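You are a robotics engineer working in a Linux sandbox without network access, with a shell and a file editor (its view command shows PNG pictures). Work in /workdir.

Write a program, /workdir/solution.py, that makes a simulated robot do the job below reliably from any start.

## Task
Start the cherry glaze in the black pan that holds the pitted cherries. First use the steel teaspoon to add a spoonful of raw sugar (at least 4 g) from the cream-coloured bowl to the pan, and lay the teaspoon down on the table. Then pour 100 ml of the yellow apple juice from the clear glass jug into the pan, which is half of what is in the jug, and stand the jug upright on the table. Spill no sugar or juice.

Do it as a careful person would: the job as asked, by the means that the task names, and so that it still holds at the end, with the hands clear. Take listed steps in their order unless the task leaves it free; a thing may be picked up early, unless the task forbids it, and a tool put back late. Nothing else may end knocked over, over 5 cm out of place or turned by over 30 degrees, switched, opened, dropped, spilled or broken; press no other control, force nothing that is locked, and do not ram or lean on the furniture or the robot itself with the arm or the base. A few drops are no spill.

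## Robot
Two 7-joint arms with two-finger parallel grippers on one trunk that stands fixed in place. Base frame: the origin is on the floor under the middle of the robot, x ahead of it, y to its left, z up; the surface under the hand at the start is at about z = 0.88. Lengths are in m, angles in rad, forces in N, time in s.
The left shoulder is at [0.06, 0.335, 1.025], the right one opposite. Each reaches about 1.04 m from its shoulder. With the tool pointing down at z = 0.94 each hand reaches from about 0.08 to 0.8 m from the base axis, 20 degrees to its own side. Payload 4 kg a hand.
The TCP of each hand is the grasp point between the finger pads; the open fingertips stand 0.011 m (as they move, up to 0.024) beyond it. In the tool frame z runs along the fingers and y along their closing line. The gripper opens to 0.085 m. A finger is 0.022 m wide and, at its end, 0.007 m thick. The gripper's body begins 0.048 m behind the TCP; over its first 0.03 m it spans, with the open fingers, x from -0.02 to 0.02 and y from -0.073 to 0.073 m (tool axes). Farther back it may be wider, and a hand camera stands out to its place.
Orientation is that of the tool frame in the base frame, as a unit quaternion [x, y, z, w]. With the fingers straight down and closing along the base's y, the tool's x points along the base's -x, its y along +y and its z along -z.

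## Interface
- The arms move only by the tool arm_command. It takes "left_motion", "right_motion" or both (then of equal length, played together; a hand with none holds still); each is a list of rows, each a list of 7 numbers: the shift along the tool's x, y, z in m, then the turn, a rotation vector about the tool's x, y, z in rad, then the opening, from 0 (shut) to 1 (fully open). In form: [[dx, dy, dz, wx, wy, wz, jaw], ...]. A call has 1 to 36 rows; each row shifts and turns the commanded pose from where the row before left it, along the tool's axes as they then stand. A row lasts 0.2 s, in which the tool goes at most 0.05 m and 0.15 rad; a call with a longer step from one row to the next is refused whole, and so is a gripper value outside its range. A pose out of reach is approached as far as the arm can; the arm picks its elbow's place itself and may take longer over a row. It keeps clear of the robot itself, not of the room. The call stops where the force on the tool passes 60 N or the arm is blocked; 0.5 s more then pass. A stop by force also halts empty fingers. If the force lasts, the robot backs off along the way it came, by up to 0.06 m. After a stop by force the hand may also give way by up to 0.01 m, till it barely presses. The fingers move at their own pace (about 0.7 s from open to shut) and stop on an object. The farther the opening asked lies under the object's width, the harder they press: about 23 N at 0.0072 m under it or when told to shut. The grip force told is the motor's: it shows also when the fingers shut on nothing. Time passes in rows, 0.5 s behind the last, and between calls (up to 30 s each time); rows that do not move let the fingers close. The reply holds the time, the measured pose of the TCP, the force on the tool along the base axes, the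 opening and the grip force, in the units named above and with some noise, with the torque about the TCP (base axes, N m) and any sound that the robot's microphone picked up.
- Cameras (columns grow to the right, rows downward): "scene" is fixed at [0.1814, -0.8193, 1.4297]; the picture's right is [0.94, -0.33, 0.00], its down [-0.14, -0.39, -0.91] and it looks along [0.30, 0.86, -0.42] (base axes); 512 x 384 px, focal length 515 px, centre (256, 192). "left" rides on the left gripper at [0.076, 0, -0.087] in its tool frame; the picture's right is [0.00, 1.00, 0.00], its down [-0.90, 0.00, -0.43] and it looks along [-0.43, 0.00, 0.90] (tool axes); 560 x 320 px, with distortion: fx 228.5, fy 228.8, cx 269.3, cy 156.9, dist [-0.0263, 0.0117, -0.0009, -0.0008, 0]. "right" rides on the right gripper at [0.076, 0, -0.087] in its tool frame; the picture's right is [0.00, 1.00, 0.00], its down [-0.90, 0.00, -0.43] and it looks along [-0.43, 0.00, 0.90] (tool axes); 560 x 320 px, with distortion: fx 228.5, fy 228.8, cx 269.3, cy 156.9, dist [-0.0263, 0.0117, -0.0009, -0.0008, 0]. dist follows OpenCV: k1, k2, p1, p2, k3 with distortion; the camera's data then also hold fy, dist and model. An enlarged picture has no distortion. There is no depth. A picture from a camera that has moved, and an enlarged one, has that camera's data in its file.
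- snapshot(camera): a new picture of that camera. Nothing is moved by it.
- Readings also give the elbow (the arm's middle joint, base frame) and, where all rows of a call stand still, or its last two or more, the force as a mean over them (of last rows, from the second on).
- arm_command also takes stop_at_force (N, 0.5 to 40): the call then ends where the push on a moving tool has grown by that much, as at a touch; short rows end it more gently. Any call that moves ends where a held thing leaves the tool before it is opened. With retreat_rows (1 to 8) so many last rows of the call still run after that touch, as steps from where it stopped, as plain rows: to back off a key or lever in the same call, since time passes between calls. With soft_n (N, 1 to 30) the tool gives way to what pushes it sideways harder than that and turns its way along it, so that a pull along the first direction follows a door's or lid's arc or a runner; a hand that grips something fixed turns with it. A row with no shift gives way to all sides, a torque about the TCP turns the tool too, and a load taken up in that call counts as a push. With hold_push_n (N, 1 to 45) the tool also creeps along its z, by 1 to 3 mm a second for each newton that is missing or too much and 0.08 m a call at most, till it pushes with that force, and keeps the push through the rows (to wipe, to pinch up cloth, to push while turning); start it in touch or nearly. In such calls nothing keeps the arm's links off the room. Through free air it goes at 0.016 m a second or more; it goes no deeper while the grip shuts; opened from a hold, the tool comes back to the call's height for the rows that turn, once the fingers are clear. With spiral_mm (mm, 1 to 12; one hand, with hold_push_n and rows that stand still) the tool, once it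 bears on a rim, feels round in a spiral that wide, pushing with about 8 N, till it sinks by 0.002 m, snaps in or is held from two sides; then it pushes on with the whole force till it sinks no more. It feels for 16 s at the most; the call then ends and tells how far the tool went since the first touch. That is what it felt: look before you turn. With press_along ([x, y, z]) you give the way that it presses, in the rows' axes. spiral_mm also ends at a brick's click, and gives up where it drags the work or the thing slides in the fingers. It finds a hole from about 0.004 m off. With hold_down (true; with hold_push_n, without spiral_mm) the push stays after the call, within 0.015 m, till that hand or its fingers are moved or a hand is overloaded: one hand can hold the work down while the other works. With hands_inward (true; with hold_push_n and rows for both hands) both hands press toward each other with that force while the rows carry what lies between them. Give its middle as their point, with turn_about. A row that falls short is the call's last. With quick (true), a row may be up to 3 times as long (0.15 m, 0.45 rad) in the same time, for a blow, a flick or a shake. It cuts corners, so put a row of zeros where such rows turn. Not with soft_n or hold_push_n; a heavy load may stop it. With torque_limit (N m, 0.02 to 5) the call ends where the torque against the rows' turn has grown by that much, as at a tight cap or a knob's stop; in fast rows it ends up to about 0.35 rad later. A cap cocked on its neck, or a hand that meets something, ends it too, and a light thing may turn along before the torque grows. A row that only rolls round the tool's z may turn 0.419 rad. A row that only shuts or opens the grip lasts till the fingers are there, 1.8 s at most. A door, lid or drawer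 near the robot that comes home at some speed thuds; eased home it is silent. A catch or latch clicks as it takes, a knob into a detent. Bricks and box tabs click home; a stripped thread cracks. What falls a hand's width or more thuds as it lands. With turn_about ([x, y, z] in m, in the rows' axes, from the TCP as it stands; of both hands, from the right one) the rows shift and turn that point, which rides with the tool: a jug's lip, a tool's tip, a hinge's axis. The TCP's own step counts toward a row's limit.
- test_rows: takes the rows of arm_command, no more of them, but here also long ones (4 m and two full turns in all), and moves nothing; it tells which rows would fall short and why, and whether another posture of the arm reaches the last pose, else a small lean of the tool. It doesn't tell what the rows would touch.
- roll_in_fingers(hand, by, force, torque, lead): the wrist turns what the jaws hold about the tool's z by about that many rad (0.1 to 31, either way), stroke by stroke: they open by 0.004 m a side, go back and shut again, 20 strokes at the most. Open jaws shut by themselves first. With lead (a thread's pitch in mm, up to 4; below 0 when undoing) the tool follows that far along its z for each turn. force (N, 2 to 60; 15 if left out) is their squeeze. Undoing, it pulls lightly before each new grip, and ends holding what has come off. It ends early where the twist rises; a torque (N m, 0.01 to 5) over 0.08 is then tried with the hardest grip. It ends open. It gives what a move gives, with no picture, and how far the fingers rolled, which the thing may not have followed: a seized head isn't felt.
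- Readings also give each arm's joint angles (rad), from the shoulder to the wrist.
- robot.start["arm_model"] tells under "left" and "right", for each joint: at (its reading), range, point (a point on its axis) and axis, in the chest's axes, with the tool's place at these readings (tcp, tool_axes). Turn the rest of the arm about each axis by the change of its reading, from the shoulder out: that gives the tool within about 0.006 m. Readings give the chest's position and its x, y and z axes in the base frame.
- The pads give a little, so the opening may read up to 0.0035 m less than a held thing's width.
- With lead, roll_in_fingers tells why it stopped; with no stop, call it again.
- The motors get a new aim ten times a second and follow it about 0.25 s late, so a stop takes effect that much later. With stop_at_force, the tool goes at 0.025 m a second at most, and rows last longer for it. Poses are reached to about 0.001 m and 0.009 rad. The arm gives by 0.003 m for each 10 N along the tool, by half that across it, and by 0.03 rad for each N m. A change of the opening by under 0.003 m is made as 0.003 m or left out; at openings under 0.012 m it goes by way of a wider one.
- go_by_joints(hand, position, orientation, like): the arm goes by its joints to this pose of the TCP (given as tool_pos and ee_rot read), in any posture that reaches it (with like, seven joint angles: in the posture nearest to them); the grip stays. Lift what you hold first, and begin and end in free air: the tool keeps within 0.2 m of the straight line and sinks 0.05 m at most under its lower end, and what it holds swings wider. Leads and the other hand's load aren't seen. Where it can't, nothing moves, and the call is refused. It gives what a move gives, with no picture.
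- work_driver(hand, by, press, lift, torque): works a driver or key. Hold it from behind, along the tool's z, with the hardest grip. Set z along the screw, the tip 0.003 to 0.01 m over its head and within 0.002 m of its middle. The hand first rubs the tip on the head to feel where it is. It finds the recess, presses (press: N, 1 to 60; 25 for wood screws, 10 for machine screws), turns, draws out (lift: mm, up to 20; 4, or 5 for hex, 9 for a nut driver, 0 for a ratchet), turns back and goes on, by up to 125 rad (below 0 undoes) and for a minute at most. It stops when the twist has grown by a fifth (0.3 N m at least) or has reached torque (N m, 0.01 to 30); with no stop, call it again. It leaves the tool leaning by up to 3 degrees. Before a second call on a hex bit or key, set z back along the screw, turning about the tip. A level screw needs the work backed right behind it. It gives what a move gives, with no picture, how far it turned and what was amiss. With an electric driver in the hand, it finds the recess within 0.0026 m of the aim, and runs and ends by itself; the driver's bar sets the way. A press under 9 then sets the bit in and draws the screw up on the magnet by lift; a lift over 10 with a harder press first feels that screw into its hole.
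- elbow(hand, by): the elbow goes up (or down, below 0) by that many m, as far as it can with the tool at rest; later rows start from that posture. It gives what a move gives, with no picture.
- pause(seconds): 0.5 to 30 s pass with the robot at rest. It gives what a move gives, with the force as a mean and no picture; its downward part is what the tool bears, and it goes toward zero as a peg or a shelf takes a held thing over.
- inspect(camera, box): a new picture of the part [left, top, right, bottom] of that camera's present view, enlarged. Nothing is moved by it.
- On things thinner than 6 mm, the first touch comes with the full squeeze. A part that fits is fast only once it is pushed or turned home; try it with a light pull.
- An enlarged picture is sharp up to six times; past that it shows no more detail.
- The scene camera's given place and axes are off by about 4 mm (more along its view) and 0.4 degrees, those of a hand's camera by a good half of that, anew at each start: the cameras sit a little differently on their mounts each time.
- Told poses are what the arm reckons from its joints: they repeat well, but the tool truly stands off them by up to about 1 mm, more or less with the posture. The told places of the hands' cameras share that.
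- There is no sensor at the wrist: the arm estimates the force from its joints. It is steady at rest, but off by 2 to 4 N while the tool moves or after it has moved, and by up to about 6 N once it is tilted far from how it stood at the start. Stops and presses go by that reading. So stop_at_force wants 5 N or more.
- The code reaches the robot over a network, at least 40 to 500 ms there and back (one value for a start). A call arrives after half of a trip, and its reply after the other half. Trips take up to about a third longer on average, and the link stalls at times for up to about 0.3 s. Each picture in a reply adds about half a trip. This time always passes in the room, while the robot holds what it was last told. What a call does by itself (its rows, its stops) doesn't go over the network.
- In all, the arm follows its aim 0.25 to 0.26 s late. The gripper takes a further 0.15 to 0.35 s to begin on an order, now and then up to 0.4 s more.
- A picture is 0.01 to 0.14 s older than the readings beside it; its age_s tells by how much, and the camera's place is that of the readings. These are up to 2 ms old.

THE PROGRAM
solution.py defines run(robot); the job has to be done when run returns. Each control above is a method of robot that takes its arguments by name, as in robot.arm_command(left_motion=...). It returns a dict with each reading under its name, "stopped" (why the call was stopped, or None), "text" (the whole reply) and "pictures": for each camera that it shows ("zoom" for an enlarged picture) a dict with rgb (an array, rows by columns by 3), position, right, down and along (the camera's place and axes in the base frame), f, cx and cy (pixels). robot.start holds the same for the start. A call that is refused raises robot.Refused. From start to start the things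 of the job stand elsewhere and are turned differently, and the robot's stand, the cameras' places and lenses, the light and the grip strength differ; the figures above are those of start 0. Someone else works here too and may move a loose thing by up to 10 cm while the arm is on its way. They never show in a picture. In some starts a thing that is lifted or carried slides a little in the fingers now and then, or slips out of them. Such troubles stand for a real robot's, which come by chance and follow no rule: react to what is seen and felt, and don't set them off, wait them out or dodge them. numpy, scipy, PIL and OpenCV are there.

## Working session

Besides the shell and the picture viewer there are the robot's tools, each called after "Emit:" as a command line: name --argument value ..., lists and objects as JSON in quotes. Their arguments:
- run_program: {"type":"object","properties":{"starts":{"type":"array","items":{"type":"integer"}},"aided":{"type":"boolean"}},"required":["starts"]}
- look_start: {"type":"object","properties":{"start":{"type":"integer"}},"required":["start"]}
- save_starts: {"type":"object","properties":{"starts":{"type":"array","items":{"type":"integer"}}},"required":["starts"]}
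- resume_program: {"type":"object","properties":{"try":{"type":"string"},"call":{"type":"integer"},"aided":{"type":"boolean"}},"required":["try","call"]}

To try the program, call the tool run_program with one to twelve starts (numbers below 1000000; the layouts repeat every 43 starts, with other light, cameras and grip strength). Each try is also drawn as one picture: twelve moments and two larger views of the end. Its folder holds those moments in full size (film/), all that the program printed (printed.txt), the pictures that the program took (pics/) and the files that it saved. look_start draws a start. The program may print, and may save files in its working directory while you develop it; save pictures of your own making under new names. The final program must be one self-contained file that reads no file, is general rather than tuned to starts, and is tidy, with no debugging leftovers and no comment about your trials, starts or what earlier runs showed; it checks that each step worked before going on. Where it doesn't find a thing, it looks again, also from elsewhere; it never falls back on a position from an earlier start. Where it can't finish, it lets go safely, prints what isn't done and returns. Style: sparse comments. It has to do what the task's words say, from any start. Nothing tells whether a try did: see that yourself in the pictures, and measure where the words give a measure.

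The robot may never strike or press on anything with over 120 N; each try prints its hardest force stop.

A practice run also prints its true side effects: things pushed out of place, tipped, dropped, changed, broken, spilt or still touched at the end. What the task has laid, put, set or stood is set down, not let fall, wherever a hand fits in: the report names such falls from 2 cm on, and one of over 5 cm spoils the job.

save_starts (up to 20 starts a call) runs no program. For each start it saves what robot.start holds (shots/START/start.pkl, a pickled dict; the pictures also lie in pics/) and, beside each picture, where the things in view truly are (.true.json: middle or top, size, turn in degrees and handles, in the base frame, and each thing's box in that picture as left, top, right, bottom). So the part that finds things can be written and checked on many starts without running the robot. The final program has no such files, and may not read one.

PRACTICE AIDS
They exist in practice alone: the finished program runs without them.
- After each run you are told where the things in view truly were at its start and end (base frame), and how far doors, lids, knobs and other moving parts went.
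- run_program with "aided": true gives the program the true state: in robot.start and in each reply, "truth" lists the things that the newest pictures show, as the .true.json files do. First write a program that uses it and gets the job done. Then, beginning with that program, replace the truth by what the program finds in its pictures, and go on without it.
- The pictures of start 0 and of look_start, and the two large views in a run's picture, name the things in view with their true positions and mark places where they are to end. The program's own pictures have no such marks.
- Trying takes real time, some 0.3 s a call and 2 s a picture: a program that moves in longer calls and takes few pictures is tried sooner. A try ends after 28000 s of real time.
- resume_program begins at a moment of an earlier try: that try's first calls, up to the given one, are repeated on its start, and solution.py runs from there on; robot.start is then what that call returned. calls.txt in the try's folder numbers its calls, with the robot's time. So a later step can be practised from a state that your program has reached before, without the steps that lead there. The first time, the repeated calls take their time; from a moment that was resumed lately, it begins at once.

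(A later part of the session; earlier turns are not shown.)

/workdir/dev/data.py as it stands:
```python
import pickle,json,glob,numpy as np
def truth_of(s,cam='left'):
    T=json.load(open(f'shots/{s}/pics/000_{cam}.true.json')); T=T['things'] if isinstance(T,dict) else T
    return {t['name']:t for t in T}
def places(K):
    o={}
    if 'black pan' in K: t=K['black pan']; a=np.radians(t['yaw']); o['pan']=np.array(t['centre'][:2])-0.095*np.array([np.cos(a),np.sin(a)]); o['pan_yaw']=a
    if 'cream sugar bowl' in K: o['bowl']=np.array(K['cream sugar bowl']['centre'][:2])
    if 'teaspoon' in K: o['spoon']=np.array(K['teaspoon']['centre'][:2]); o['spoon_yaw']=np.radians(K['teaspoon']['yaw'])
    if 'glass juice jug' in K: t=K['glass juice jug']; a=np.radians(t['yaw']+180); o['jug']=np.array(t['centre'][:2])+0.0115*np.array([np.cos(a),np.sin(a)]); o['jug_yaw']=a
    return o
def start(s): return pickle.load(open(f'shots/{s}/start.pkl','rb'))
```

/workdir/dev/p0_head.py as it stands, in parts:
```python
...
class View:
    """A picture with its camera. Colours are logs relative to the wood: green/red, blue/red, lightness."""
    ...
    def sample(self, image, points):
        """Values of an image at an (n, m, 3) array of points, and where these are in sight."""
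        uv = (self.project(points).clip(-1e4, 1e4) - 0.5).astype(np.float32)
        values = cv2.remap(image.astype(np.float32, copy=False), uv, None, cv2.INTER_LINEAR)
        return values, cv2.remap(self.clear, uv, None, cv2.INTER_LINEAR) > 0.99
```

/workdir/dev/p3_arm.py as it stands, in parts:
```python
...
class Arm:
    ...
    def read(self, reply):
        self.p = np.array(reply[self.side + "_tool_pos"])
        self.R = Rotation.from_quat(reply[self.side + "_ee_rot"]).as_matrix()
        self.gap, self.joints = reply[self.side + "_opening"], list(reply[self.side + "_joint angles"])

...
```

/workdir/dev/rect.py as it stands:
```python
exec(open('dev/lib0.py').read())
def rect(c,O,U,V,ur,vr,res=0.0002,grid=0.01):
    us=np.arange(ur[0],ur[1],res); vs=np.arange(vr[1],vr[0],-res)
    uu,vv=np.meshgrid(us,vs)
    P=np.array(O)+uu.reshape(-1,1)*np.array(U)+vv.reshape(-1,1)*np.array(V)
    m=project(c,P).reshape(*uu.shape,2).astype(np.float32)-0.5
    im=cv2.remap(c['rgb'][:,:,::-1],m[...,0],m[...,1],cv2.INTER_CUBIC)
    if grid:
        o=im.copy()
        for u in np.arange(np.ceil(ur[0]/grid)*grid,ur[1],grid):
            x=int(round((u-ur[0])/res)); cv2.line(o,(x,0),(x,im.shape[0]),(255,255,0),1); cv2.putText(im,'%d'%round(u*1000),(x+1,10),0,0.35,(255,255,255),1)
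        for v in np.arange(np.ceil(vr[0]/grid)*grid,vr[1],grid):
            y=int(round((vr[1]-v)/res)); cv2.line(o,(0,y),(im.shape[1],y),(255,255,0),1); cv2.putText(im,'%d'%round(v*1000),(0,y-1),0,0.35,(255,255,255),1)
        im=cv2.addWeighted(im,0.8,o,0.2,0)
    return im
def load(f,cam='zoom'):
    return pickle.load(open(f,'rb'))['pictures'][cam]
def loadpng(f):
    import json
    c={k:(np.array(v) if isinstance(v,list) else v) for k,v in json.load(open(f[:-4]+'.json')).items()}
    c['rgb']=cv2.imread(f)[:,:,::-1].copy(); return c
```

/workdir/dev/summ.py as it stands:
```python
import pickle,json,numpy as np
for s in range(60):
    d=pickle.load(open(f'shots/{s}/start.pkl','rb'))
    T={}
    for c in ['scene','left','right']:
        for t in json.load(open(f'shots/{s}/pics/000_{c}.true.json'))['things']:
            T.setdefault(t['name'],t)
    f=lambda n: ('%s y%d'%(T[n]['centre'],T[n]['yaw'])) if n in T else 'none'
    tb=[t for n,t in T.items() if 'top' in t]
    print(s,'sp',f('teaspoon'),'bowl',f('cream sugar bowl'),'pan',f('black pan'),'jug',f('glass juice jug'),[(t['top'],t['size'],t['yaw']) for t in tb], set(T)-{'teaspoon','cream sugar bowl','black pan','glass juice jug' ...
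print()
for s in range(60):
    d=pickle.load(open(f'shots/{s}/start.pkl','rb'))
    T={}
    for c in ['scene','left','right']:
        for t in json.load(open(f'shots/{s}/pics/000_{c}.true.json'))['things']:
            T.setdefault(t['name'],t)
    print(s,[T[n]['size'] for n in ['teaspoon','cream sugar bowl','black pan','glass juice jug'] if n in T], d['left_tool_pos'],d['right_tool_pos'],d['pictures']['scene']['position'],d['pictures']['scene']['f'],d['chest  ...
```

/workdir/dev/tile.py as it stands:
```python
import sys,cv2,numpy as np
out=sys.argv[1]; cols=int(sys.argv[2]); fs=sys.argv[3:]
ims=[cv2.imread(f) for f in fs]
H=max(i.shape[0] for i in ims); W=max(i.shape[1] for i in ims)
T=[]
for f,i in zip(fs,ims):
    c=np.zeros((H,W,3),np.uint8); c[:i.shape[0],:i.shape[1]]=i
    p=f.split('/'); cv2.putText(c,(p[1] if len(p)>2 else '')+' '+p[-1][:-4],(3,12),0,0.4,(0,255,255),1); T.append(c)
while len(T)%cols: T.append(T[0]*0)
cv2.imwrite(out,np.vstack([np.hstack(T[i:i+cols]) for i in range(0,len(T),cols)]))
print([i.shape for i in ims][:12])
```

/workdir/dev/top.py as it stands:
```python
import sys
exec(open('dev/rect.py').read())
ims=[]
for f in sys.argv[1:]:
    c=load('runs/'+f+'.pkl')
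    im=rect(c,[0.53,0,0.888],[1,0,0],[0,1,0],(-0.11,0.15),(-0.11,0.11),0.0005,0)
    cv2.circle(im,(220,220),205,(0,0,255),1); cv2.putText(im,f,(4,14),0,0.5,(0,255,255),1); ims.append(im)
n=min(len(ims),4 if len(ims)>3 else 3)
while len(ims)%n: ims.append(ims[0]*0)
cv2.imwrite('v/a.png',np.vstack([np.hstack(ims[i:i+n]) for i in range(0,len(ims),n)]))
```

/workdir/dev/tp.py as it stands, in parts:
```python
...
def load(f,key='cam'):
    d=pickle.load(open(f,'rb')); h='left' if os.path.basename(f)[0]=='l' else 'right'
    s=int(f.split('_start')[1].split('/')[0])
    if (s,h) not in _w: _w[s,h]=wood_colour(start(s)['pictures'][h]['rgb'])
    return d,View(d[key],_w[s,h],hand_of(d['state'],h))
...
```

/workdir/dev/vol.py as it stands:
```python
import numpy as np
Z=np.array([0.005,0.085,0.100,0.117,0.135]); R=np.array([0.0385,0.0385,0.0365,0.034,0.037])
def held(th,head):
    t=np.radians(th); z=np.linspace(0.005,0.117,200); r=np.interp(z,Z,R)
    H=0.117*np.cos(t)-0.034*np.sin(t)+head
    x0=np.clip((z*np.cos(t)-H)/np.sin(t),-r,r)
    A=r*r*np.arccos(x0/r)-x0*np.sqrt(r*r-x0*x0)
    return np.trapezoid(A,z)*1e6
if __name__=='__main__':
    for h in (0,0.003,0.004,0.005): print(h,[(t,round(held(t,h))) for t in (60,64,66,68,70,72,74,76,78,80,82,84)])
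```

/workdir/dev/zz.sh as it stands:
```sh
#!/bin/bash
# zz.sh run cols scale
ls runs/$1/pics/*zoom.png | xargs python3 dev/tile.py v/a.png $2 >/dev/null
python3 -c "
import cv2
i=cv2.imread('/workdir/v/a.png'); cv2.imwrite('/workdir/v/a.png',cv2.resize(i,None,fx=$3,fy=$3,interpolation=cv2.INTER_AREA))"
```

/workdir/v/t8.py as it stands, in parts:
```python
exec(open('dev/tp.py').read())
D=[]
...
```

View /workdir/v/a.png

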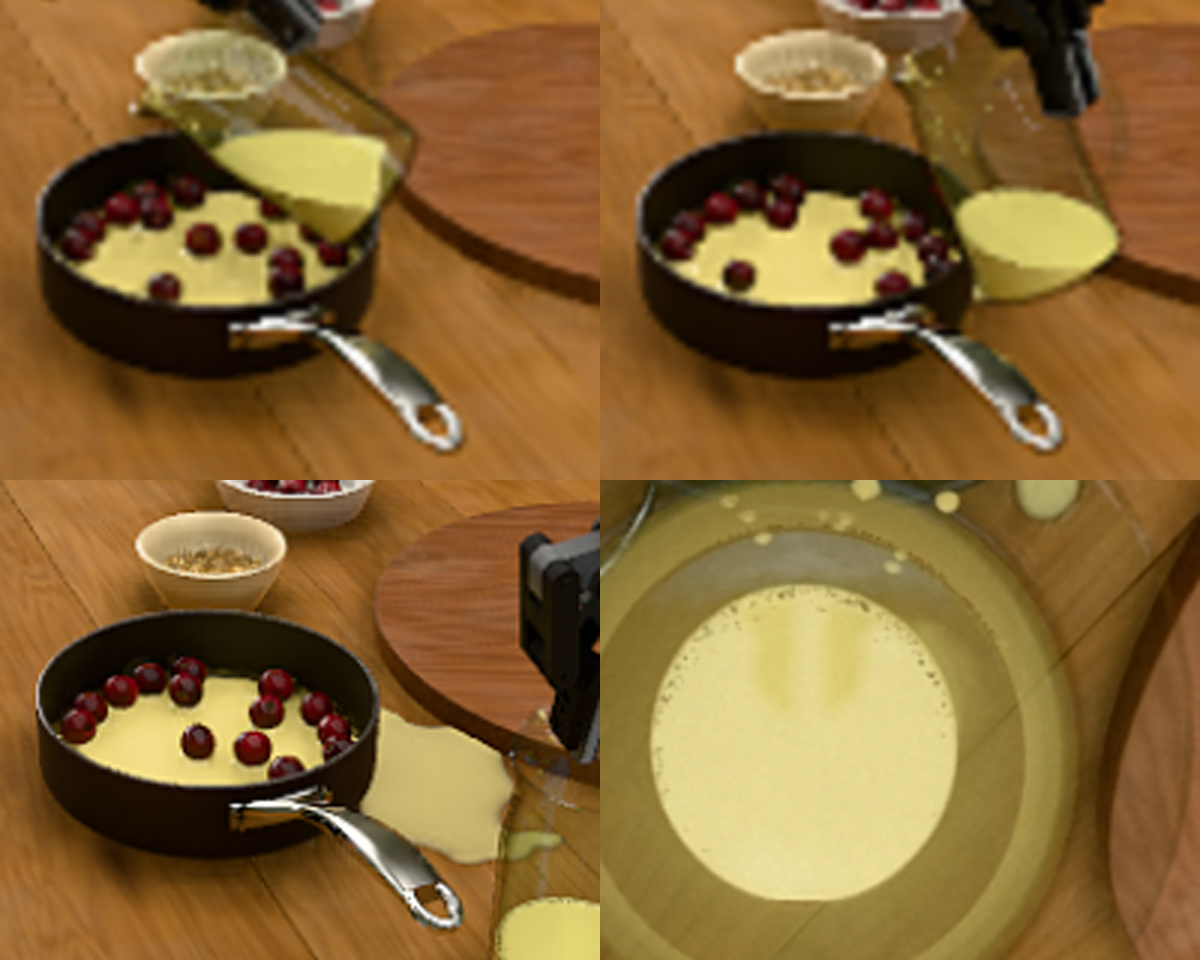

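```bash
cd /workdir && ls -la --time-style=+%H:%M dev/e*.py dev/var1.txt dev/top.py dev/vol.py dev/zz.sh dev/summ.py; ls -d --time-style=+%H:%M -l runs/0{08,09,11,12,13,14,15,16,17,18,19}* | awk '{print $6,$7}' | tr '\n' ' '; echo; cat dev/var1.txt | head -20; grep -n "#" dev/e{6,7,8,9,10,11,12}.py | cut -c1-220 | head -30; ls v | head -60; ls *.md *.txt 2>/dev/null
```

```text
-rw-r--r-- 1 agent agent 1274 10:48 dev/e1.py
-rw-r--r-- 1 agent agent 3099 15:24 dev/e10.py
-rw-r--r-- 1 agent agent 2636 15:40 dev/e11.py
-rw-r--r-- 1 agent agent 9768 16:49 dev/e12.py
-rw-r--r-- 1 agent agent 3525 18:27 dev/e13.py
-rw-r--r-- 1 agent agent  344 19:15 dev/e14.py
-rw-r--r-- 1 agent agent  575 10:51 dev/e2.py
-rw-r--r-- 1 agent agent 2742 10:56 dev/e3.py
-rw-r--r-- 1 agent agent  432 11:01 dev/e4.py
-rw-r--r-- 1 agent agent 2109 11:28 dev/e5.py
-rw-r--r-- 1 agent agent  203 11:24 dev/e6.py
-rw-r--r-- 1 agent agent 2726 11:40 dev/e7.py
-rw-r--r-- 1 agent agent 7968 11:57 dev/e8.py
-rw-r--r-- 1 agent agent 1760 13:15 dev/e9.py
-rw-r--r-- 1 agent agent 1129 10:47 dev/summ.py
-rw-r--r-- 1 agent agent  456 15:40 dev/top.py
-rw-r--r-- 1 agent agent  278 16:49 dev/var1.txt
-rw-r--r-- 1 agent agent  514 11:56 dev/vol.py
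-rwxr-xr-x 1 agent agent  262 13:57 dev/zz.sh
11:13 runs/008_start6 11:23 runs/009_start1 11:37 runs/011_start7 11:54 runs/012_start1 12:03 runs/013_start2 12:35 runs/013_start7 13:14 runs/014_start7 13:57 runs/015_start7 14:43 runs/016_start7 15:22 runs/017_start7 15:38 runs/018_start7 16:22 runs/019_start7 
(lambda c,n,w,f,M,F:{0:('B',*c,M),22:('B',*n,M),41:('B',*w,F),19:('B',*c,F),12:('B',*n,F),3:('B',*w,M),28:('B',*f,F),36:('N',*n,M),11:('N',*n,F),13:('N',*f,F),27:('N',*w,F),24:('N',*c,F)})(((0.02,-0.035),120),((-0.05,-0.035),160),((-0.05,0.0),145),((0.005,0.06),140),0.01,0.03)
dev/e7.py:14:    # observer
dev/e8.py:19:        # left hand: heading kept within 147..507 degrees
a.png
b.png
c.png
fr.pkl
lev.png
pour.png
t1.py
t2.py
t3.py
t4.py
t5.py
t6.py
t7.py
t8.py
t9.py
```

```bash
cd /workdir && python3 - <<'E'
import cv2,numpy as np,glob
ims=[]
for r in sorted(glob.glob('runs/01[1-9]_start*'))+sorted(glob.glob('runs/021_start*')):
    im=cv2.imread(sorted(glob.glob(r+'/film/*.png'))[-1]); c=cv2.resize(im[130:400,250:640],(260,180),interpolation=cv2.INTER_AREA)
    cv2.putText(c,r[5:],(4,14),0,0.5,(0,255,255),1); ims.append(c)
while len(ims)%5: ims.append(ims[0]*0)
cv2.imwrite('v/a.png',np.vstack([np.hstack(ims[i:i+5]) for i in range(0,len(ims),5)]))
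E
```

```text
(no output)
```

View /workdir/v/a.png

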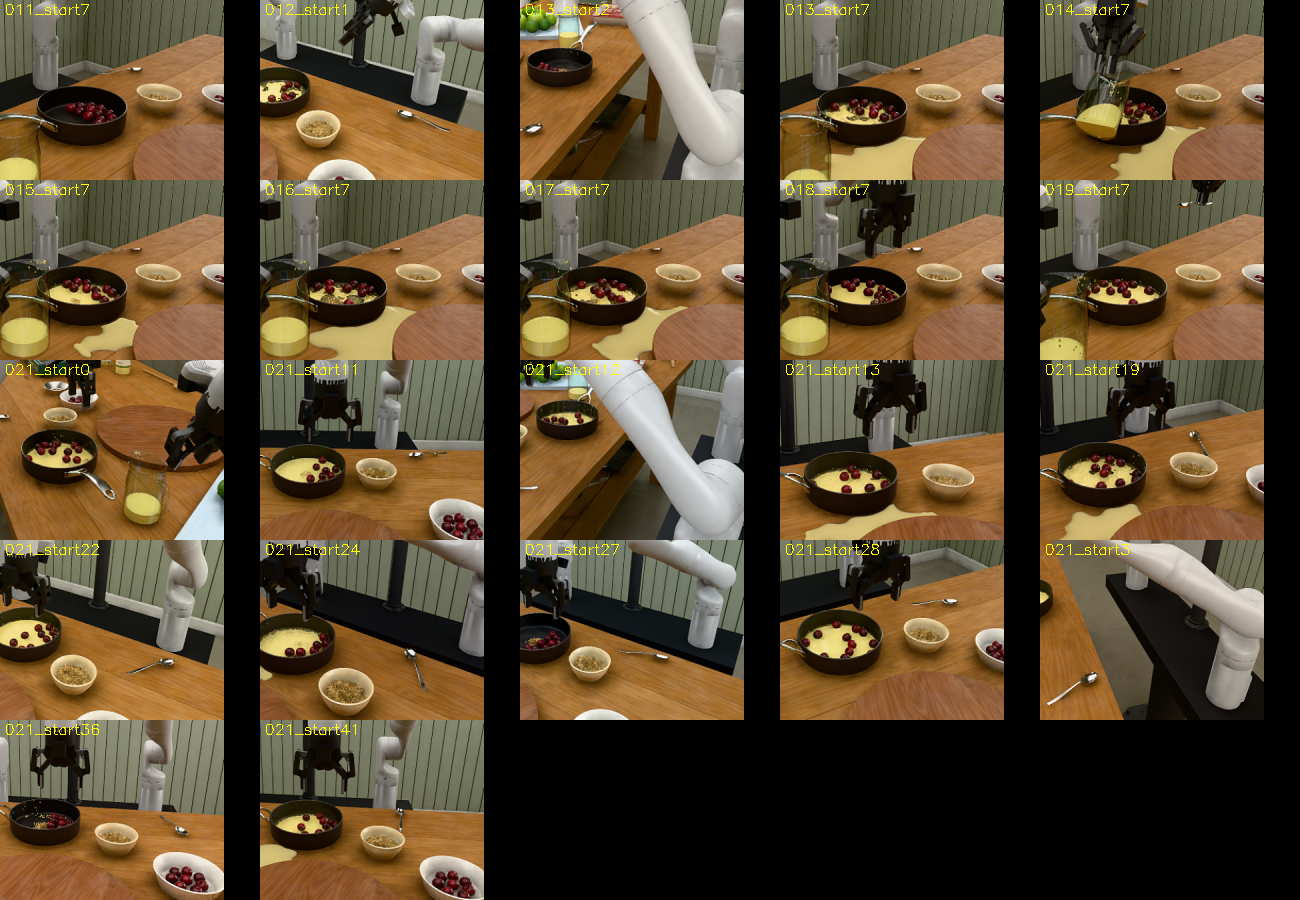

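```bash
cd /workdir && for f in e9 e10 e11; do echo "=== $f"; cat dev/$f.py | cut -c1-330; done; sed -n 58,90p dev/e12.py | cut -c1-330; cat dev/top.py dev/zz.sh
```

```text
=== e9
Z0=0.88; LIP=np.array([0.051,0,0.134])
def run(robot):
    b=Bot(robot); h='right'; b.jaw[h]=0; P=np.array([0.53,0.0,Z0])
    al=D(65); tip=(-0.0495,0.088)
    Rjt=np.array([[np.sin(al),0,np.cos(al)],[0,-1,0],[np.cos(al),0,-np.sin(al)]])
    pjt=np.array([tip[0],0,tip[1]])-Rjt[:,2]*0.024
    def tool(o,R): return o+R@pjt,R@Rjt
    def bylip(l,psi,th):
        R=rz(D(psi))@ry(D(th)); return tool(np.array(l)-R@LIP,R)
    cams={c:robot.snapshot(camera=c)['pictures'][c] for c in ('scene',)}
    def obs():
        rep=robot.inspect(camera='scene',box=box_of(cams['scene'],P+[0.02,0,0.03],0.14))
        C=np.array([t['centre'][:2] for t in rep.get('truth') or [] if t['name']=='pitted cherry']).reshape(-1,2)-P[:2]
        print(b.last['time_s'],sorted((int(np.degrees(np.arctan2(y,x))),int(1000*np.hypot(x,y))) for x,y in C))
    psi=PSI; L=P+OFF
    b.play(h,b.rows(h,[bylip(L+[0.01,-0.03,0.16],psi,40),bylip(L+[0,0,ZS[0]+0.022],psi,55),bylip(L+[0,0,ZS[0]],psi,66)],step=0.008,turn=0.05))
    for th in STEPS:
        rep=b.play(h,b.rows(h,[bylip(L+[0,0,np.interp(th,[66,78],ZS)],psi,th)],step=0.008,turn=RATE)); obs()
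    b.take(robot.pause(seconds=3)); obs()
    b.play(h,b.rows(h,[bylip(L+[0,0,ZS[0]],psi,66),bylip(L+[0,0,ZS[0]+0.022],psi,55)],step=0.01,turn=0.06)); obs()
    b.play(h,b.rows(h,[bylip(L+[0.01,-0.03,0.16],psi,35),tool(P+[0.10,-0.25,0.06],rz(D(95)))],step=0.01,turn=0.05)); obs()
    Ro=rz(D(45))@DOWN
    b.play('left',b.rows('left',[([0.48,0.25,1.18],rz(D(180))@DOWN),([0.48,0.2,1.18],rz(D(110))@DOWN),([0.53,0.14,1.12],rz(D(90))@DOWN)])) if 0 else None
    for k in range(2):
        b.take(robot.pause(seconds=6)); obs()
    robot.inspect(camera='left',box=box_of(robot.snapshot(camera='left')['pictures']['left'],P+[0,0,0.03],0.16))
=== e10
Z0=0.88; LIP=np.array([0.051,0,0.134])
def run(robot):
    b=Bot(robot); T=b.truth
    j=thing(T,'glass juice jug'); pan=np.array(thing(T,'black pan')['centre'])+[0,0.095,0]; P=np.array([pan[0],pan[1],Z0])
    b.go('right',[0.33,-0.48,1.20],rz(D(-45))@DOWN)
    def cherries(rep): return np.array([t['centre'][:2] for t in rep.get('truth') or [] if t['name']=='pitted cherry']).reshape(-1,2)-P[:2]
    def pol(C): return sorted((int(np.degrees(np.arctan2(y,x))),int(1000*np.hypot(x,y))) for x,y in C)
    h='left'; top=(P+[0.06,0,0.16],DOWN)
    spots=[(-100,76),(-120,76),(-140,76),(-160,76),(180,76),(-80,76),(-130,52)]
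    for a,r in spots:
        b.go(h,*top,jaw=1); rep=robot.snapshot(camera=h)
        rep=robot.inspect(camera=h,box=box_of(rep['pictures'][h],P+[0.06,0.02,0.01],0.04)); C=cherries(rep); print(pol(C))
        c=C[np.argmax(C[:,0])]
        if c[0]<0.02: break
        az=np.arctan2(c[1],c[0]); R=rz(np.clip(az,-0.2,1.0))@DOWN
        b.go(h,P+[*c,0.08],R,jaw=0.36); b.go(h,P+[*c,0.034],R,step=0.01)
        b.jaw[h]=0.2; b.play(h,[[0,0,0,0,0,0,0.2]]*2)
        b.go(h,P+[*c,0.09],R); q=P+[r/1000*np.cos(D(a)),r/1000*np.sin(D(a)),0]; R=rz(D(max(-10,a+180 if a<0 else 0)))@DOWN
        b.go(h,q+[0,0,0.09],R); b.go(h,q+[0,0,0.035],R,step=0.01); b.jaw[h]=0.36; b.play(h,[[0,0,0,0,0,0,0.36]]*2); b.go(h,q+[0,0,0.1],R)
    b.go(h,*top,jaw=1); robot.snapshot(camera=h)
    b.go(h,[0.42,0.42,1.2],DOWN)
    h='right'; al=D(65); tip=(-0.0495,0.088)
    RJ=rz(D(j['yaw']+180)); J=np.array([*j['centre'][:2],Z0])+RJ@[0.014,0,0]
    Rjt=np.array([[np.sin(al),0,np.cos(al)],[0,-1,0],[np.cos(al),0,-np.sin(al)]])
    pjt=np.array([tip[0],0,tip[1]])-Rjt[:,2]*0.024
    def tool(o,R): return o+R@pjt,R@Rjt
    def bylip(l,psi,th):
        R=rz(D(psi))@ry(D(th)); return tool(np.array(l)-R@LIP,R)
    pg,Rg=tool(J,RJ)
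    b.go(h,pg-Rg[:,2]*0.12,Rg,jaw=0.6,step=0.03,turn=0.08); b.go(h,pg,Rg,step=0.015)
    b.jaw[h]=0; b.play(h,[[0,0,0,0,0,0,0]]*3)
    b.go(h,*tool(J+[0,0,0.05],RJ),step=0.008)
    b.go(h,*bylip(P+[0.03,-0.065,0.15],115,35),step=0.01,turn=0.05); print('ready',b.last['time_s'])
    cams={c:robot.snapshot(camera=c)['pictures'][c] for c in ('scene',)}
    def obs():
        rep=robot.inspect(camera='scene',box=box_of(cams['scene'],P+[0.02,0,0.03],0.14)); print(b.last['time_s'],pol(cherries(rep)))
    psi=PSI; L=P+OFF
    b.play(h,b.rows(h,[bylip(L+[0,0,ZS[0]+0.022],psi,55),bylip(L+[0,0,ZS[0]],psi,66)],step=0.008,turn=0.05))
    for th in STEPS:
        rep=b.play(h,b.rows(h,[bylip(L+[0,0,np.interp(th,[66,78],ZS)],psi,th)],step=0.008,turn=RATE)); obs()
    b.take(robot.pause(seconds=3)); obs()
    b.play(h,b.rows(h,[bylip(L+[0,0,ZS[0]],psi,66),bylip(L+[0,0,ZS[0]+0.022],psi,55)],step=0.01,turn=0.06)); obs()
    b.play(h,b.rows(h,[bylip(L+[0.01,-0.03,0.16],psi,35),tool(P+[0.10,-0.25,0.06],rz(D(95)))],step=0.01,turn=0.05)); obs()
    b.go('left',*top)
    for k in range(2):
        b.take(robot.pause(seconds=6)); obs()
    rep=robot.inspect(camera='left',box=box_of(robot.snapshot(camera='left')['pictures']['left'],P+[0,0,0.01],0.13)); print(pol(cherries(rep)))
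=== e11
Z0=0.88; LIP=np.array([0.051,0,0.134]); TIP=np.array([0.070,0,0.0095]); FL=np.diag([1.,-1,-1]); LEAN=D(10); GU=-0.024
def run(robot):
    b=Bot(robot); P=np.array([0.53,0,Z0]); J=np.array([0.63,-0.249,Z0]); RJ=rz(D(90))
    def cherries(rep): return np.array([t['centre'][:2] for t in rep.get('truth') or [] if t['name']=='pitted cherry']).reshape(-1,2)-P[:2]
    def pol(C): return ' '.join('%d/%d'%p for p in sorted((int(np.degrees(np.arctan2(y,x))),int(1000*np.hypot(x,y))) for x,y in C))
    Rg=ry(-LEAN)@FL; pg=np.array([GU,0,0.011*np.sin(LEAN)+0.001])-Rg[:,2]*0.0235; Rts=Rg.T; pts=-Rg.T@pg
    def tool_for(tip,yaw,pitch,roll=0):
        Rs=rz(D(yaw))@ry(D(pitch))@rx(D(roll)); o=np.array(tip)-Rs@TIP; Rt=Rs@Rts.T
        return o-Rt@pts,Rt
    h='left'; b.jaw[h]=0
    b.play(h,b.rows(h,[tool_for(P+w[:3],*w[3:]) for w in DUMP],step=0.006,turn=0.04))
    def top(n):
        b.go('left',*tool_for(P+[0.03,-0.06,0.13],-105,0))
        rep=robot.inspect(camera='left',box=box_of(robot.snapshot(camera='left')['pictures']['left'],P+[0.03,0,0.01],0.11)); print(n,pol(cherries(rep))); b.save(n,rep)
        b.go('left',*tool_for([0.45,0.33,1.05],-105,0))
    b.play(h,b.rows(h,[tool_for(P+[0.04,0,0.08],-115,40)])); top('before')
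    h='right'; al=D(65); tip=(-0.0495,0.088)
    Rjt=np.array([[np.sin(al),0,np.cos(al)],[0,-1,0],[np.cos(al),0,-np.sin(al)]])
    pjt=np.array([tip[0],0,tip[1]])-Rjt[:,2]*0.024
    def tool(o,R): return o+R@pjt,R@Rjt
    def bylip(l,psi,th):
        R=rz(D(psi))@ry(D(th)); return tool(np.array(l)-R@LIP,R)
    pg,Rg=tool(J,RJ)
    b.go(h,pg-Rg[:,2]*0.12,Rg,jaw=0.6,step=0.03,turn=0.08); b.go(h,pg,Rg,step=0.015)
    b.jaw[h]=0; b.play(h,[[0,0,0,0,0,0,0]]*3)
    b.go(h,*tool(J+[0,0,0.05],RJ),step=0.008)
    b.go(h,*bylip(P+[0.03,-0.065,0.15],115,35),step=0.01,turn=0.05); print('ready',b.last['time_s'])
    cams={c:robot.snapshot(camera=c)['pictures'][c] for c in ('scene',)}
    def obs():
        rep=robot.inspect(camera='scene',box=box_of(cams['scene'],P+[0.02,0,0.03],0.14)); print(b.last['time_s'],pol(cherries(rep)))
    psi=PSI; L=P+OFF
    b.play(h,b.rows(h,[bylip(L+[0,0,ZS[0]+0.022],psi,55),bylip(L+[0,0,ZS[0]],psi,66)],step=0.008,turn=0.05))
    for th in STEPS:
        rep=b.play(h,b.rows(h,[bylip(L+[0,0,np.interp(th,[66,78],ZS)],psi,th)],step=0.008,turn=RATE)); obs()
    b.take(robot.pause(seconds=3))
    b.play(h,b.rows(h,[bylip(L+[0,0,ZS[0]],psi,66),bylip(L+[0,0,ZS[0]+0.022],psi,55)],step=0.01,turn=0.06)); obs()
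    b.play(h,b.rows(h,[bylip(L+[0.01,-0.03,0.16],psi,35),tool(P+[0.13,-0.28,0.06],rz(D(95)))],step=0.01,turn=0.05))
    b.take(robot.pause(seconds=8)); top('after')
        return o-Rt@pts,Rt
    sy=-105; d=np.array([np.cos(D(sy)),np.sin(D(sy)),0])
    def bp(x,z,pit): return tool_for(bowlc()+d*x+[0,0,z],sy,pit)
    B=bowlc(); swing(h,*bp(0.075,0.13,0)); held('l_bowl_hi')
    if np.linalg.norm(bowlc()-B)>0.003: print('BOWL MOVED',bowlc()-B)
    b.go(h,*bp(0.036,0.085,0)); B=bowlc(); held('l_bowl_mid')
    b.play(h,b.rows(h,[bp(-0.015,0.08,35)])); b.go(h,*bp(-0.022,0.048,55),step=0.02); held('l_bowl_lo')
    if np.linalg.norm(bowlc()-B)>0.003: print('BOWL MOVED',bowlc()-B); b.go(h,*bp(-0.015,0.09,35)); b.go(h,*bp(-0.022,0.048,55),step=0.02)
    B=bowlc()
    b.play(h,b.rows(h,[bp(-0.018,0.013,55),bp(0.006,0.010,38),bp(0.026,0.014,26),bp(0.034,0.028,14),bp(0.034,0.055,0),bp(0.034,0.085,0)],step=0.004,turn=0.05)); held('l_full'); say('bowl pushed',bowlc()-B)
    P=panc()
    b.go(h,*tool_for(P+d*0.03+[0,0,0.09],sy,0),step=0.01); held('l_pan')
    if np.linalg.norm(panc()-P)>0.003: print('PAN MOVED',panc()-P); P=panc(); b.go(h,*tool_for(P+d*0.03+[0,0,0.09],sy,0),step=0.01)
    if mode=='B':
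        W=[(0.055,0.02,0.075,-95,3,8),(0.072,0.02,0.068,-90,8,16),(0.084,0.015,0.065,-90,10,22),(0.086,0.0,0.063,-90,18,35),(0.084,-0.015,0.063,-90,28,48),(0.080,-0.017,0.063,-92,42,62)]
        b.play(h,b.rows(h,[tool_for(P+w[:3],*w[3:],pt=EDGE) for w in W],step=0.005,turn=0.04)); held('l_dump')
        b.play(h,b.rows(h,[tool_for(P+[0.05,-0.02,0.085],-100,20,30,EDGE)],step=0.03))
    else:
        b.play(h,b.rows(h,[tool_for(P+d*0.02+[0,0,0.055],-115,20),tool_for(P+[0,0,0.045],-130,45),tool_for(P+[0,0,0.045],-150,72)],step=0.01,turn=0.08)); held('l_dump')
        b.play(h,b.rows(h,[tool_for(P+[0,0,0.07],-130,40)],step=0.03))
    b.go(h,*tool_for(P+[0.0,-0.05,0.12],sy,0)); held('l_empty',P+[0.02,0,0.01],0.115)
    swing(h,pg+[0,0,0.10],Rg); held('l_back')
    b.go(h,pg+[0,0,0.004],Rg,step=0.02); robot.pause(seconds=0.5)
    b.take(robot.arm_command(left_motion=b.rows(h,[(pg+[0,0,-0.005],Rg)],step=0.0006),stop_at_force=6)); p,R=b.pose(h); say('lay touch',p-pg)
    b.jaw[h]=0.3; b.play(h,[[0,0,0,0,0,0,0.3]]*3)
    b.go(h,pg+[0,0,0.10],Rg,step=0.02); b.jaw[h]=1; b.play(h,[[0,0,0,0,0,0,1]]); look('l_laid',h)
    swing(h,[0.47,0.40,1.16],rx(D(-30))@DOWN); look('l_watch',h,P+[0,0,0.04],0.16)
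    h='right'
    al=D(65); tip=(-0.0495,0.088)
    Rjt=np.array([[np.sin(al),0,np.cos(al)],[0,-1,0],[np.cos(al),0,-np.sin(al)]])
    pjt=np.array([tip[0],0,tip[1]])-Rjt[:,2]*0.024
    def tool(o,R): return o+R@pjt,R@Rjt
    def bylip(l,psi,th):
import sys
exec(open('dev/rect.py').read())
ims=[]
for f in sys.argv[1:]:
    c=load('runs/'+f+'.pkl')
    im=rect(c,[0.53,0,0.888],[1,0,0],[0,1,0],(-0.11,0.15),(-0.11,0.11),0.0005,0)
    cv2.circle(im,(220,220),205,(0,0,255),1); cv2.putText(im,f,(4,14),0,0.5,(0,255,255),1); ims.append(im)
n=min(len(ims),4 if len(ims)>3 else 3)
while len(ims)%n: ims.append(ims[0]*0)
cv2.imwrite('v/a.png',np.vstack([np.hstack(ims[i:i+n]) for i in range(0,len(ims),n)]))
#!/bin/bash
# zz.sh run cols scale
ls runs/$1/pics/*zoom.png | xargs python3 dev/tile.py v/a.png $2 >/dev/null
python3 -c "
import cv2
i=cv2.imread('/workdir/v/a.png'); cv2.imwrite('/workdir/v/a.png',cv2.resize(i,None,fx=$3,fy=$3,interpolation=cv2.INTER_AREA))"
```

```bash
cd /workdir && for r in runs/01[2-9]_start*; do echo "== $r"; ls $r | tr '\n' ' ' | cut -c1-400; echo; tail -12 $r/printed.txt | cut -c1-220; done; for s in 0 11 12 13 19 22 24 28 3 41; do tail -1 runs/021_start$s/printed.txt; done
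```

```text
== runs/012_start1
calls.txt end_l.pkl end_r.pkl film film.png p0_l.pkl p0_r.pkl p35_l.pkl p35_r.pkl p50_l.pkl p50_r.pkl p54_l.pkl p54_r.pkl p57_l.pkl p57_r.pkl p60_l.pkl p60_r.pkl p63_l.pkl p63_r.pkl p66_l.pkl p66_r.pkl p69_l.pkl p69_r.pkl p72_l.pkl p72_r.pkl p72b_l.pkl p72b_r.pkl pics printed.txt q0_l.pkl q0_r.pkl solution.py 

right_ft_force: [0.0, -0.7, -1.2]
right_moment: [0.04, -0.11, -0.17]
right_opening: 0.0116
right_gripper_force: 43.8
right_joint angles: [-0.026, 0.726, 0.358, 1.101, -0.656, 1.522, 1.983]
right_elbow: [0.3409, -0.3429, 1.3379]
right joints allow a turn about the tool's z of: [5.236, -1.222]
chest position: [0.0, -0.0, 1.0248]
chest axes: [[1.0, 0.0, 0.0], [0.0, 1.0, 0.0], [0.0, 0.0, 1.0]]
stopped in row 12 (right hand): the force on the tool changed by as much as was asked; the commanded pose now lies on the row's line, as far along as the tool got
[ 0.0003 -0.0007 -0.0006]
end t 86.1 jug {'name': 'glass juice jug', 'centre': [0.63, -0.261, 0.948], 'size': [0.13, 0.084, 0.136], 'yaw': -90.0, 'tilt': 0, 'foot_top_z': [0.88, 1.016], 'handles': [[0.63, -0.32, 0.968]]} believed tilt 0.285140941
== runs/013_start2
calls.txt film film.png l_back.pkl l_bowl_hi.pkl l_bowl_lo.pkl l_bowl_mid.pkl l_dump.pkl l_empty.pkl l_full.pkl l_grip.pkl l_held.pkl l_laid.pkl l_pan.pkl l_spoon_hi0.pkl l_spoon_lo0.pkl l_survey.pkl pics printed.txt r_park.pkl solution.py 

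  File "solution.py", line 135, in run
    swing(h,view_pose(P+[0,-0.03,0.05],Ro,0.55),Ro); look('l_watch',h,P+[0,0,0.04],0.16)
                                                     ~~~~^^^^^^^^^^^^^^^^^^^^^^^^^^^^^^^
  File "solution.py", line 72, in look
    if target is not None: d['zoom']=robot.inspect(camera=cam,box=box_of(d['cam'],target,r))['pictures']['zoom']
                                     ~~~~~~~~~~~~~^^^^^^^^^^^^^^^^^^^^^^^^^^^^^^^^^^^^^^^^^^
           ~~~~~~~~~~~~^^
Refused: 21744 is not a number from 0 to 560
== runs/013_start7
calls.txt film film.png l_back.pkl l_bowl_hi.pkl l_bowl_lo.pkl l_bowl_mid.pkl l_dump.pkl l_empty.pkl l_end.pkl l_full.pkl l_grip.pkl l_gripped.pkl l_held.pkl l_laid.pkl l_lev0.pkl l_lev1.pkl l_lev2.pkl l_pan.pkl l_pour0.pkl l_pour1.pkl l_spoon_hi0.pkl l_spoon_lo0.pkl l_survey.pkl l_t35_0.pkl l_t35_1.pkl l_watch.pkl pics printed.txt r_end.pkl r_gripped.pkl r_jug_hi0.pkl r_jug_lo0.pkl r_lev0.pkl r_l

lay touch [ 0.      0.0005 -0.0001]
closed 0.0115 21.3
gripped t 86.2 jug off [-0.  -0.1 -1. ] tilt 0 0.1 yaw -90.0 0.0115
lev0 t 91.0 jug off [-1.1  1.1 -1.5] tilt 0 0.2 yaw -75.0 0.0115
t35_0 t 96.6 jug off [ 0.   0.3 -1.6] tilt 35 34.6 yaw -65.0 0.0115
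pour0 t 110.2 jug off [ 0.3 -0.2 -1.9] tilt 77 76.5 yaw -66.0 0.0115
lev1 t 119.6 jug off [-0.3  0.2 -1.6] tilt 0 0.2 yaw -75.0 0.0115
t35_1 t 125.9 jug off [ 0.1 -0.1 -1.3] tilt 35 34.6 yaw -65.0 0.0115
pour1 t 140.9 jug off [ 0.4 -0.2 -1.9] tilt 80 80.0 yaw -65.0 0.0115
lev2 t 150.6 jug off [ 0.3 -0.1 -1.2] tilt 0 0.2 yaw -75.0 0.0115
stopped stopped in row 12 (right hand): the force on the tool changed by as much as was asked; the commanded pose now lies on the row's line, as far along as the tool got
set [ 0.0007 -0.0001  0.0009]
== runs/014_start7
calls.txt film film.png pics printed.txt solution.py 

70 103.2
72 104.9
74 107.0
76 109.0
77 110.3
== runs/015_start7
calls.txt film film.png pics printed.txt solution.py 

105.0 [(-35, 58), (-5, 71), (21, 73), (37, 49), (44, 75), (61, 69), (62, 23), (71, 47), (87, 70), (100, 49), (138, 33)]
107.0 [(-27, 68), (0, 82), (39, 85), (44, 58), (49, 9), (50, 36), (65, 80), (84, 54), (128, 46), (149, 25), (158, 56)]
108.8 [(-38, 54), (0, 82), (29, 65), (39, 85), (50, 63), (58, 39), (65, 80), (78, 56), (84, 10), (102, 55), (146, 31)]
110.4 [(-47, 76), (0, 82), (39, 85), (43, 64), (49, 39), (57, 16), (65, 80), (82, 82), (83, 55), (150, 61), (157, 34)]
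114.2 [(-45, 86), (0, 82), (39, 61), (39, 85), (60, 26), (65, 80), (82, 82), (90, 47), (105, 65), (121, 79), (135, 43)]
116.6 [(-45, 86), (0, 82), (39, 85), (43, 57), (65, 80), (77, 59), (82, 82), (102, 37), (109, 61), (151, 47), (157, 80)]
122.6 [(-45, 86), (0, 82)]
129.4 [(-45, 86), (0, 82)]
136.2 [(-45, 86), (0, 82)]
== runs/016_start7
calls.txt film film.png pics printed.txt solution.py 

107.7 [(-8, 71), (3, 47), (19, 66), (32, 46), (42, 71), (62, 71), (72, 19), (73, 48), (102, 49), (138, 33), (158, 57)]
111.9 [(-16, 54), (0, 79), (20, 78), (24, 52), (42, 71), (62, 71), (68, 19), (71, 47), (102, 49), (138, 33), (158, 57)]
116.1 [(-16, 41), (0, 79), (2, 22), (14, 60), (16, 85), (37, 85), (63, 24), (90, 60), (113, 27), (126, 50), (172, 36)]
120.8 [(-53, 52), (-26, 59), (-14, 32), (0, 79), (16, 85), (37, 85), (45, 50), (78, 15), (91, 57), (133, 49), (167, 57)]
125.5 [(-30, 76), (-16, 58), (0, 79), (12, 60), (16, 85), (37, 21), (37, 85), (90, 72), (109, 48), (151, 29), (177, 81)]
129.4 [(-39, 78), (-19, 75), (0, 79), (16, 85), (37, 85), (53, 73), (72, 52), (74, 83), (99, 47), (174, 51), (177, 81)]
131.8 [(-40, 82), (-19, 84), (0, 79), (16, 85), (37, 85), (41, 43), (74, 83), (78, 38), (116, 52), (174, 52), (177, 81)]
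137.8 [(-40, 82), (-19, 84), (0, 79)]
144.6 [(-40, 82), (-19, 84), (0, 79)]
151.4 [(-40, 82), (-19, 84), (-13, 29), (0, 79)]
== runs/017_start7
calls.txt film film.png pics printed.txt solution.py 

105.2 [(-2, 78), (0, 54), (14, 78), (31, 45), (39, 70), (62, 71), (72, 19), (74, 47), (89, 71), (102, 49), (138, 33)]
107.0 [(-21, 65), (-4, 81), (3, 38), (11, 86), (37, 84), (53, 75), (60, 30), (74, 59), (94, 77), (95, 42), (133, 36)]
108.8 [(-33, 32), (-20, 53), (-4, 81), (11, 86), (23, 9), (37, 84), (49, 57), (73, 48), (94, 58), (96, 25), (114, 47)]
110.8 [(-49, 59), (-20, 58), (-4, 81), (0, 24), (11, 86), (37, 84), (50, 55), (88, 78), (93, 35), (104, 55), (147, 26)]
114.5 [(-53, 84), (-31, 74), (-4, 81), (11, 86), (37, 84), (53, 25), (80, 63), (92, 44), (93, 83), (112, 61), (135, 42)]
117.2 [(-53, 84), (-4, 81), (-3, 53), (11, 86), (37, 84), (48, 38), (86, 32), (89, 58), (93, 83), (136, 21), (146, 68)]
123.4 [(-53, 84), (-37, 54), (-4, 81)]
130.2 [(-53, 84), (-30, 49), (-4, 81)]
137.0 [(-53, 84), (-4, 81)]
== runs/018_start7
calls.txt film film.png pics printed.txt solution.py 

ready 131.3
138.4 [(-130, 51), (2, 40), (26, 69), (33, 45), (44, 72), (51, 24), (62, 71), (73, 45), (105, 45), (137, 35), (158, 57)]
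140.0 [(-162, 16), (-130, 35), (2, 41), (26, 69), (33, 45), (44, 72), (60, 16), (62, 71), (66, 42), (121, 43), (167, 57)]
141.8 [(-160, 26), (-124, 64), (2, 41), (26, 69), (33, 45), (44, 5), (44, 72), (62, 71), (93, 33), (137, 31), (163, 48)]
143.4 [(-159, 74), (-113, 15), (2, 41), (23, 9), (26, 69), (33, 45), (44, 72), (62, 71), (63, 44), (87, 72), (133, 46)]
147.2 [(-161, 87), (-145, 84), (2, 41), (26, 69), (32, 46), (44, 72), (56, 3), (62, 71), (63, 44), (87, 72), (121, 48)]
149.6 [(-161, 87), (-145, 84), (2, 41), (26, 69), (32, 46), (44, 72), (62, 71), (63, 44), (87, 72), (103, 38), (153, 58)]
155.4 [(-161, 87), (-145, 84), (2, 41)]
left go [0.59 0.   1.04] err [ 0.0007  0.0012 -0.0032] [0.4584 0.4584 0.3438] F [-0.3, -0.6, 0.6] open 0.0848 t 158.8 [0.36, 0.944, -0.848, 0.559, 0.67, 1.796, 2.354] ["left joints allow a turn about the tool's z of: [0.
165.4 [(2, 41), (26, 69), (32, 46), (44, 72), (62, 71), (63, 44), (87, 72), (104, 37), (114, 82), (141, 84), (154, 58)]
172.3 [(2, 41), (26, 69), (32, 46), (44, 72), (62, 71), (63, 44), (87, 72), (104, 37), (114, 82), (141, 84), (154, 58)]
[(2, 41), (26, 69), (32, 46), (44, 72), (62, 71), (63, 44), (87, 72), (104, 37), (114, 82), (141, 84), (154, 58)]
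== runs/019_start7
before.pkl calls.txt film film.png pics printed.txt solution.py 

  File "<frozen runpy>", line 88, in _run_code
  File "solution.py", line 98, in run
    b.take(robot.pause(seconds=8)); top('after')
           ~~~~~~~~~~~^^^^^^^^^^^
           ~~~~~~~~~~~~^^
Refused: the controller broke the call off; the robot may have moved
0 ('B', (0.02, -0.035), 120, 0.01) 147.2 -30/19 -27/46 21/75 34/41 36/85 73/81 84/62 94/41 98/79 114/83 125/63
11 ('N', (-0.05, -0.035), 160, 0.03) 126.2 -12/66 12/80 13/25 39/56 41/83 62/83 72/40 79/86 81/64 106/52 107/80
12 ('B', (-0.05, -0.035), 160, 0.03) 143.9 -136/43 2/22 4/50 19/71 37/79 49/57 54/79 74/41 80/12 110/84 131/84
13 ('N', (0.005, 0.06), 140, 0.03) 141.9 -44/21 -36/59 -4/81 10/86 20/68 34/86 56/85 57/44 73/79 109/84 142/54
19 ('B', (0.02, -0.035), 120, 0.03) 149.0 -27/38 -2/79 21/68 34/48 39/80 57/79 73/84 118/81 135/16 138/40 175/42
22 ('B', (-0.05, -0.035), 160, 0.01) 150.9 -116/4 -12/45 27/60 37/84 51/53 55/85 70/82 101/84 110/62 121/86 128/46
24 ('N', (0.02, -0.035), 120, 0.03) 120.8 -17/81 18/84 19/29 34/80 49/58 54/85 68/33 72/82 93/82 103/54 130/58
28 ('B', (0.005, 0.06), 140, 0.03) 191.0 -64/62 -35/81 -13/56 12/35 19/83 36/83 60/30 67/84 102/79 115/32 119/79
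3 ('B', (-0.05, 0.0), 145, 0.01) 164.5 -36/38 -2/55 28/86 35/63 60/80 80/79 94/60 95/32 131/84 143/58 149/31
41 ('B', (-0.05, 0.0), 145, 0.03) 139.2 -85/14 -4/69 1/44 12/72 39/85 53/48 65/68 81/85 100/85 105/57 117/76
```

```bash
cd /workdir && cat > v/t10.py <<'E'
exec(open('dev/tp.py').read())
import sys
ims=[]
for f in sys.argv[1:]:
    f,*k=f.split(':')
    d=pickle.load(open('runs/'+f+'.pkl','rb')); c=d[k[0] if k else 'zoom']; P=places(d['known'])['pan']; v=View(c,[0,0,0])
    y,x=np.mgrid[0.115:-0.115:-0.0008,-0.115:0.16:0.0008]
    pts=np.dstack([x+P[0],y+P[1],0*x+0.888]); im=np.dstack([v.sample(c['rgb'][...,i],pts)[0] for i in (2,1,0)]).astype(np.uint8)
    cv2.circle(im,(144,144),128,(0,0,255),1); cv2.putText(im,f.replace('start',''),(4,14),0,0.5,(0,255,255),1); ims.append(im)
while len(ims)%4: ims.append(ims[0]*0)
cv2.imwrite('v/a.png',np.vstack([np.hstack(ims[i:i+4]) for i in range(0,len(ims),4)]))
E
python3 v/t10.py $(for s in 0 11 12 13 19 22 24 28 3 41 36 27; do echo 021_start$s/l_end; done)
```

```text
(no output)
```

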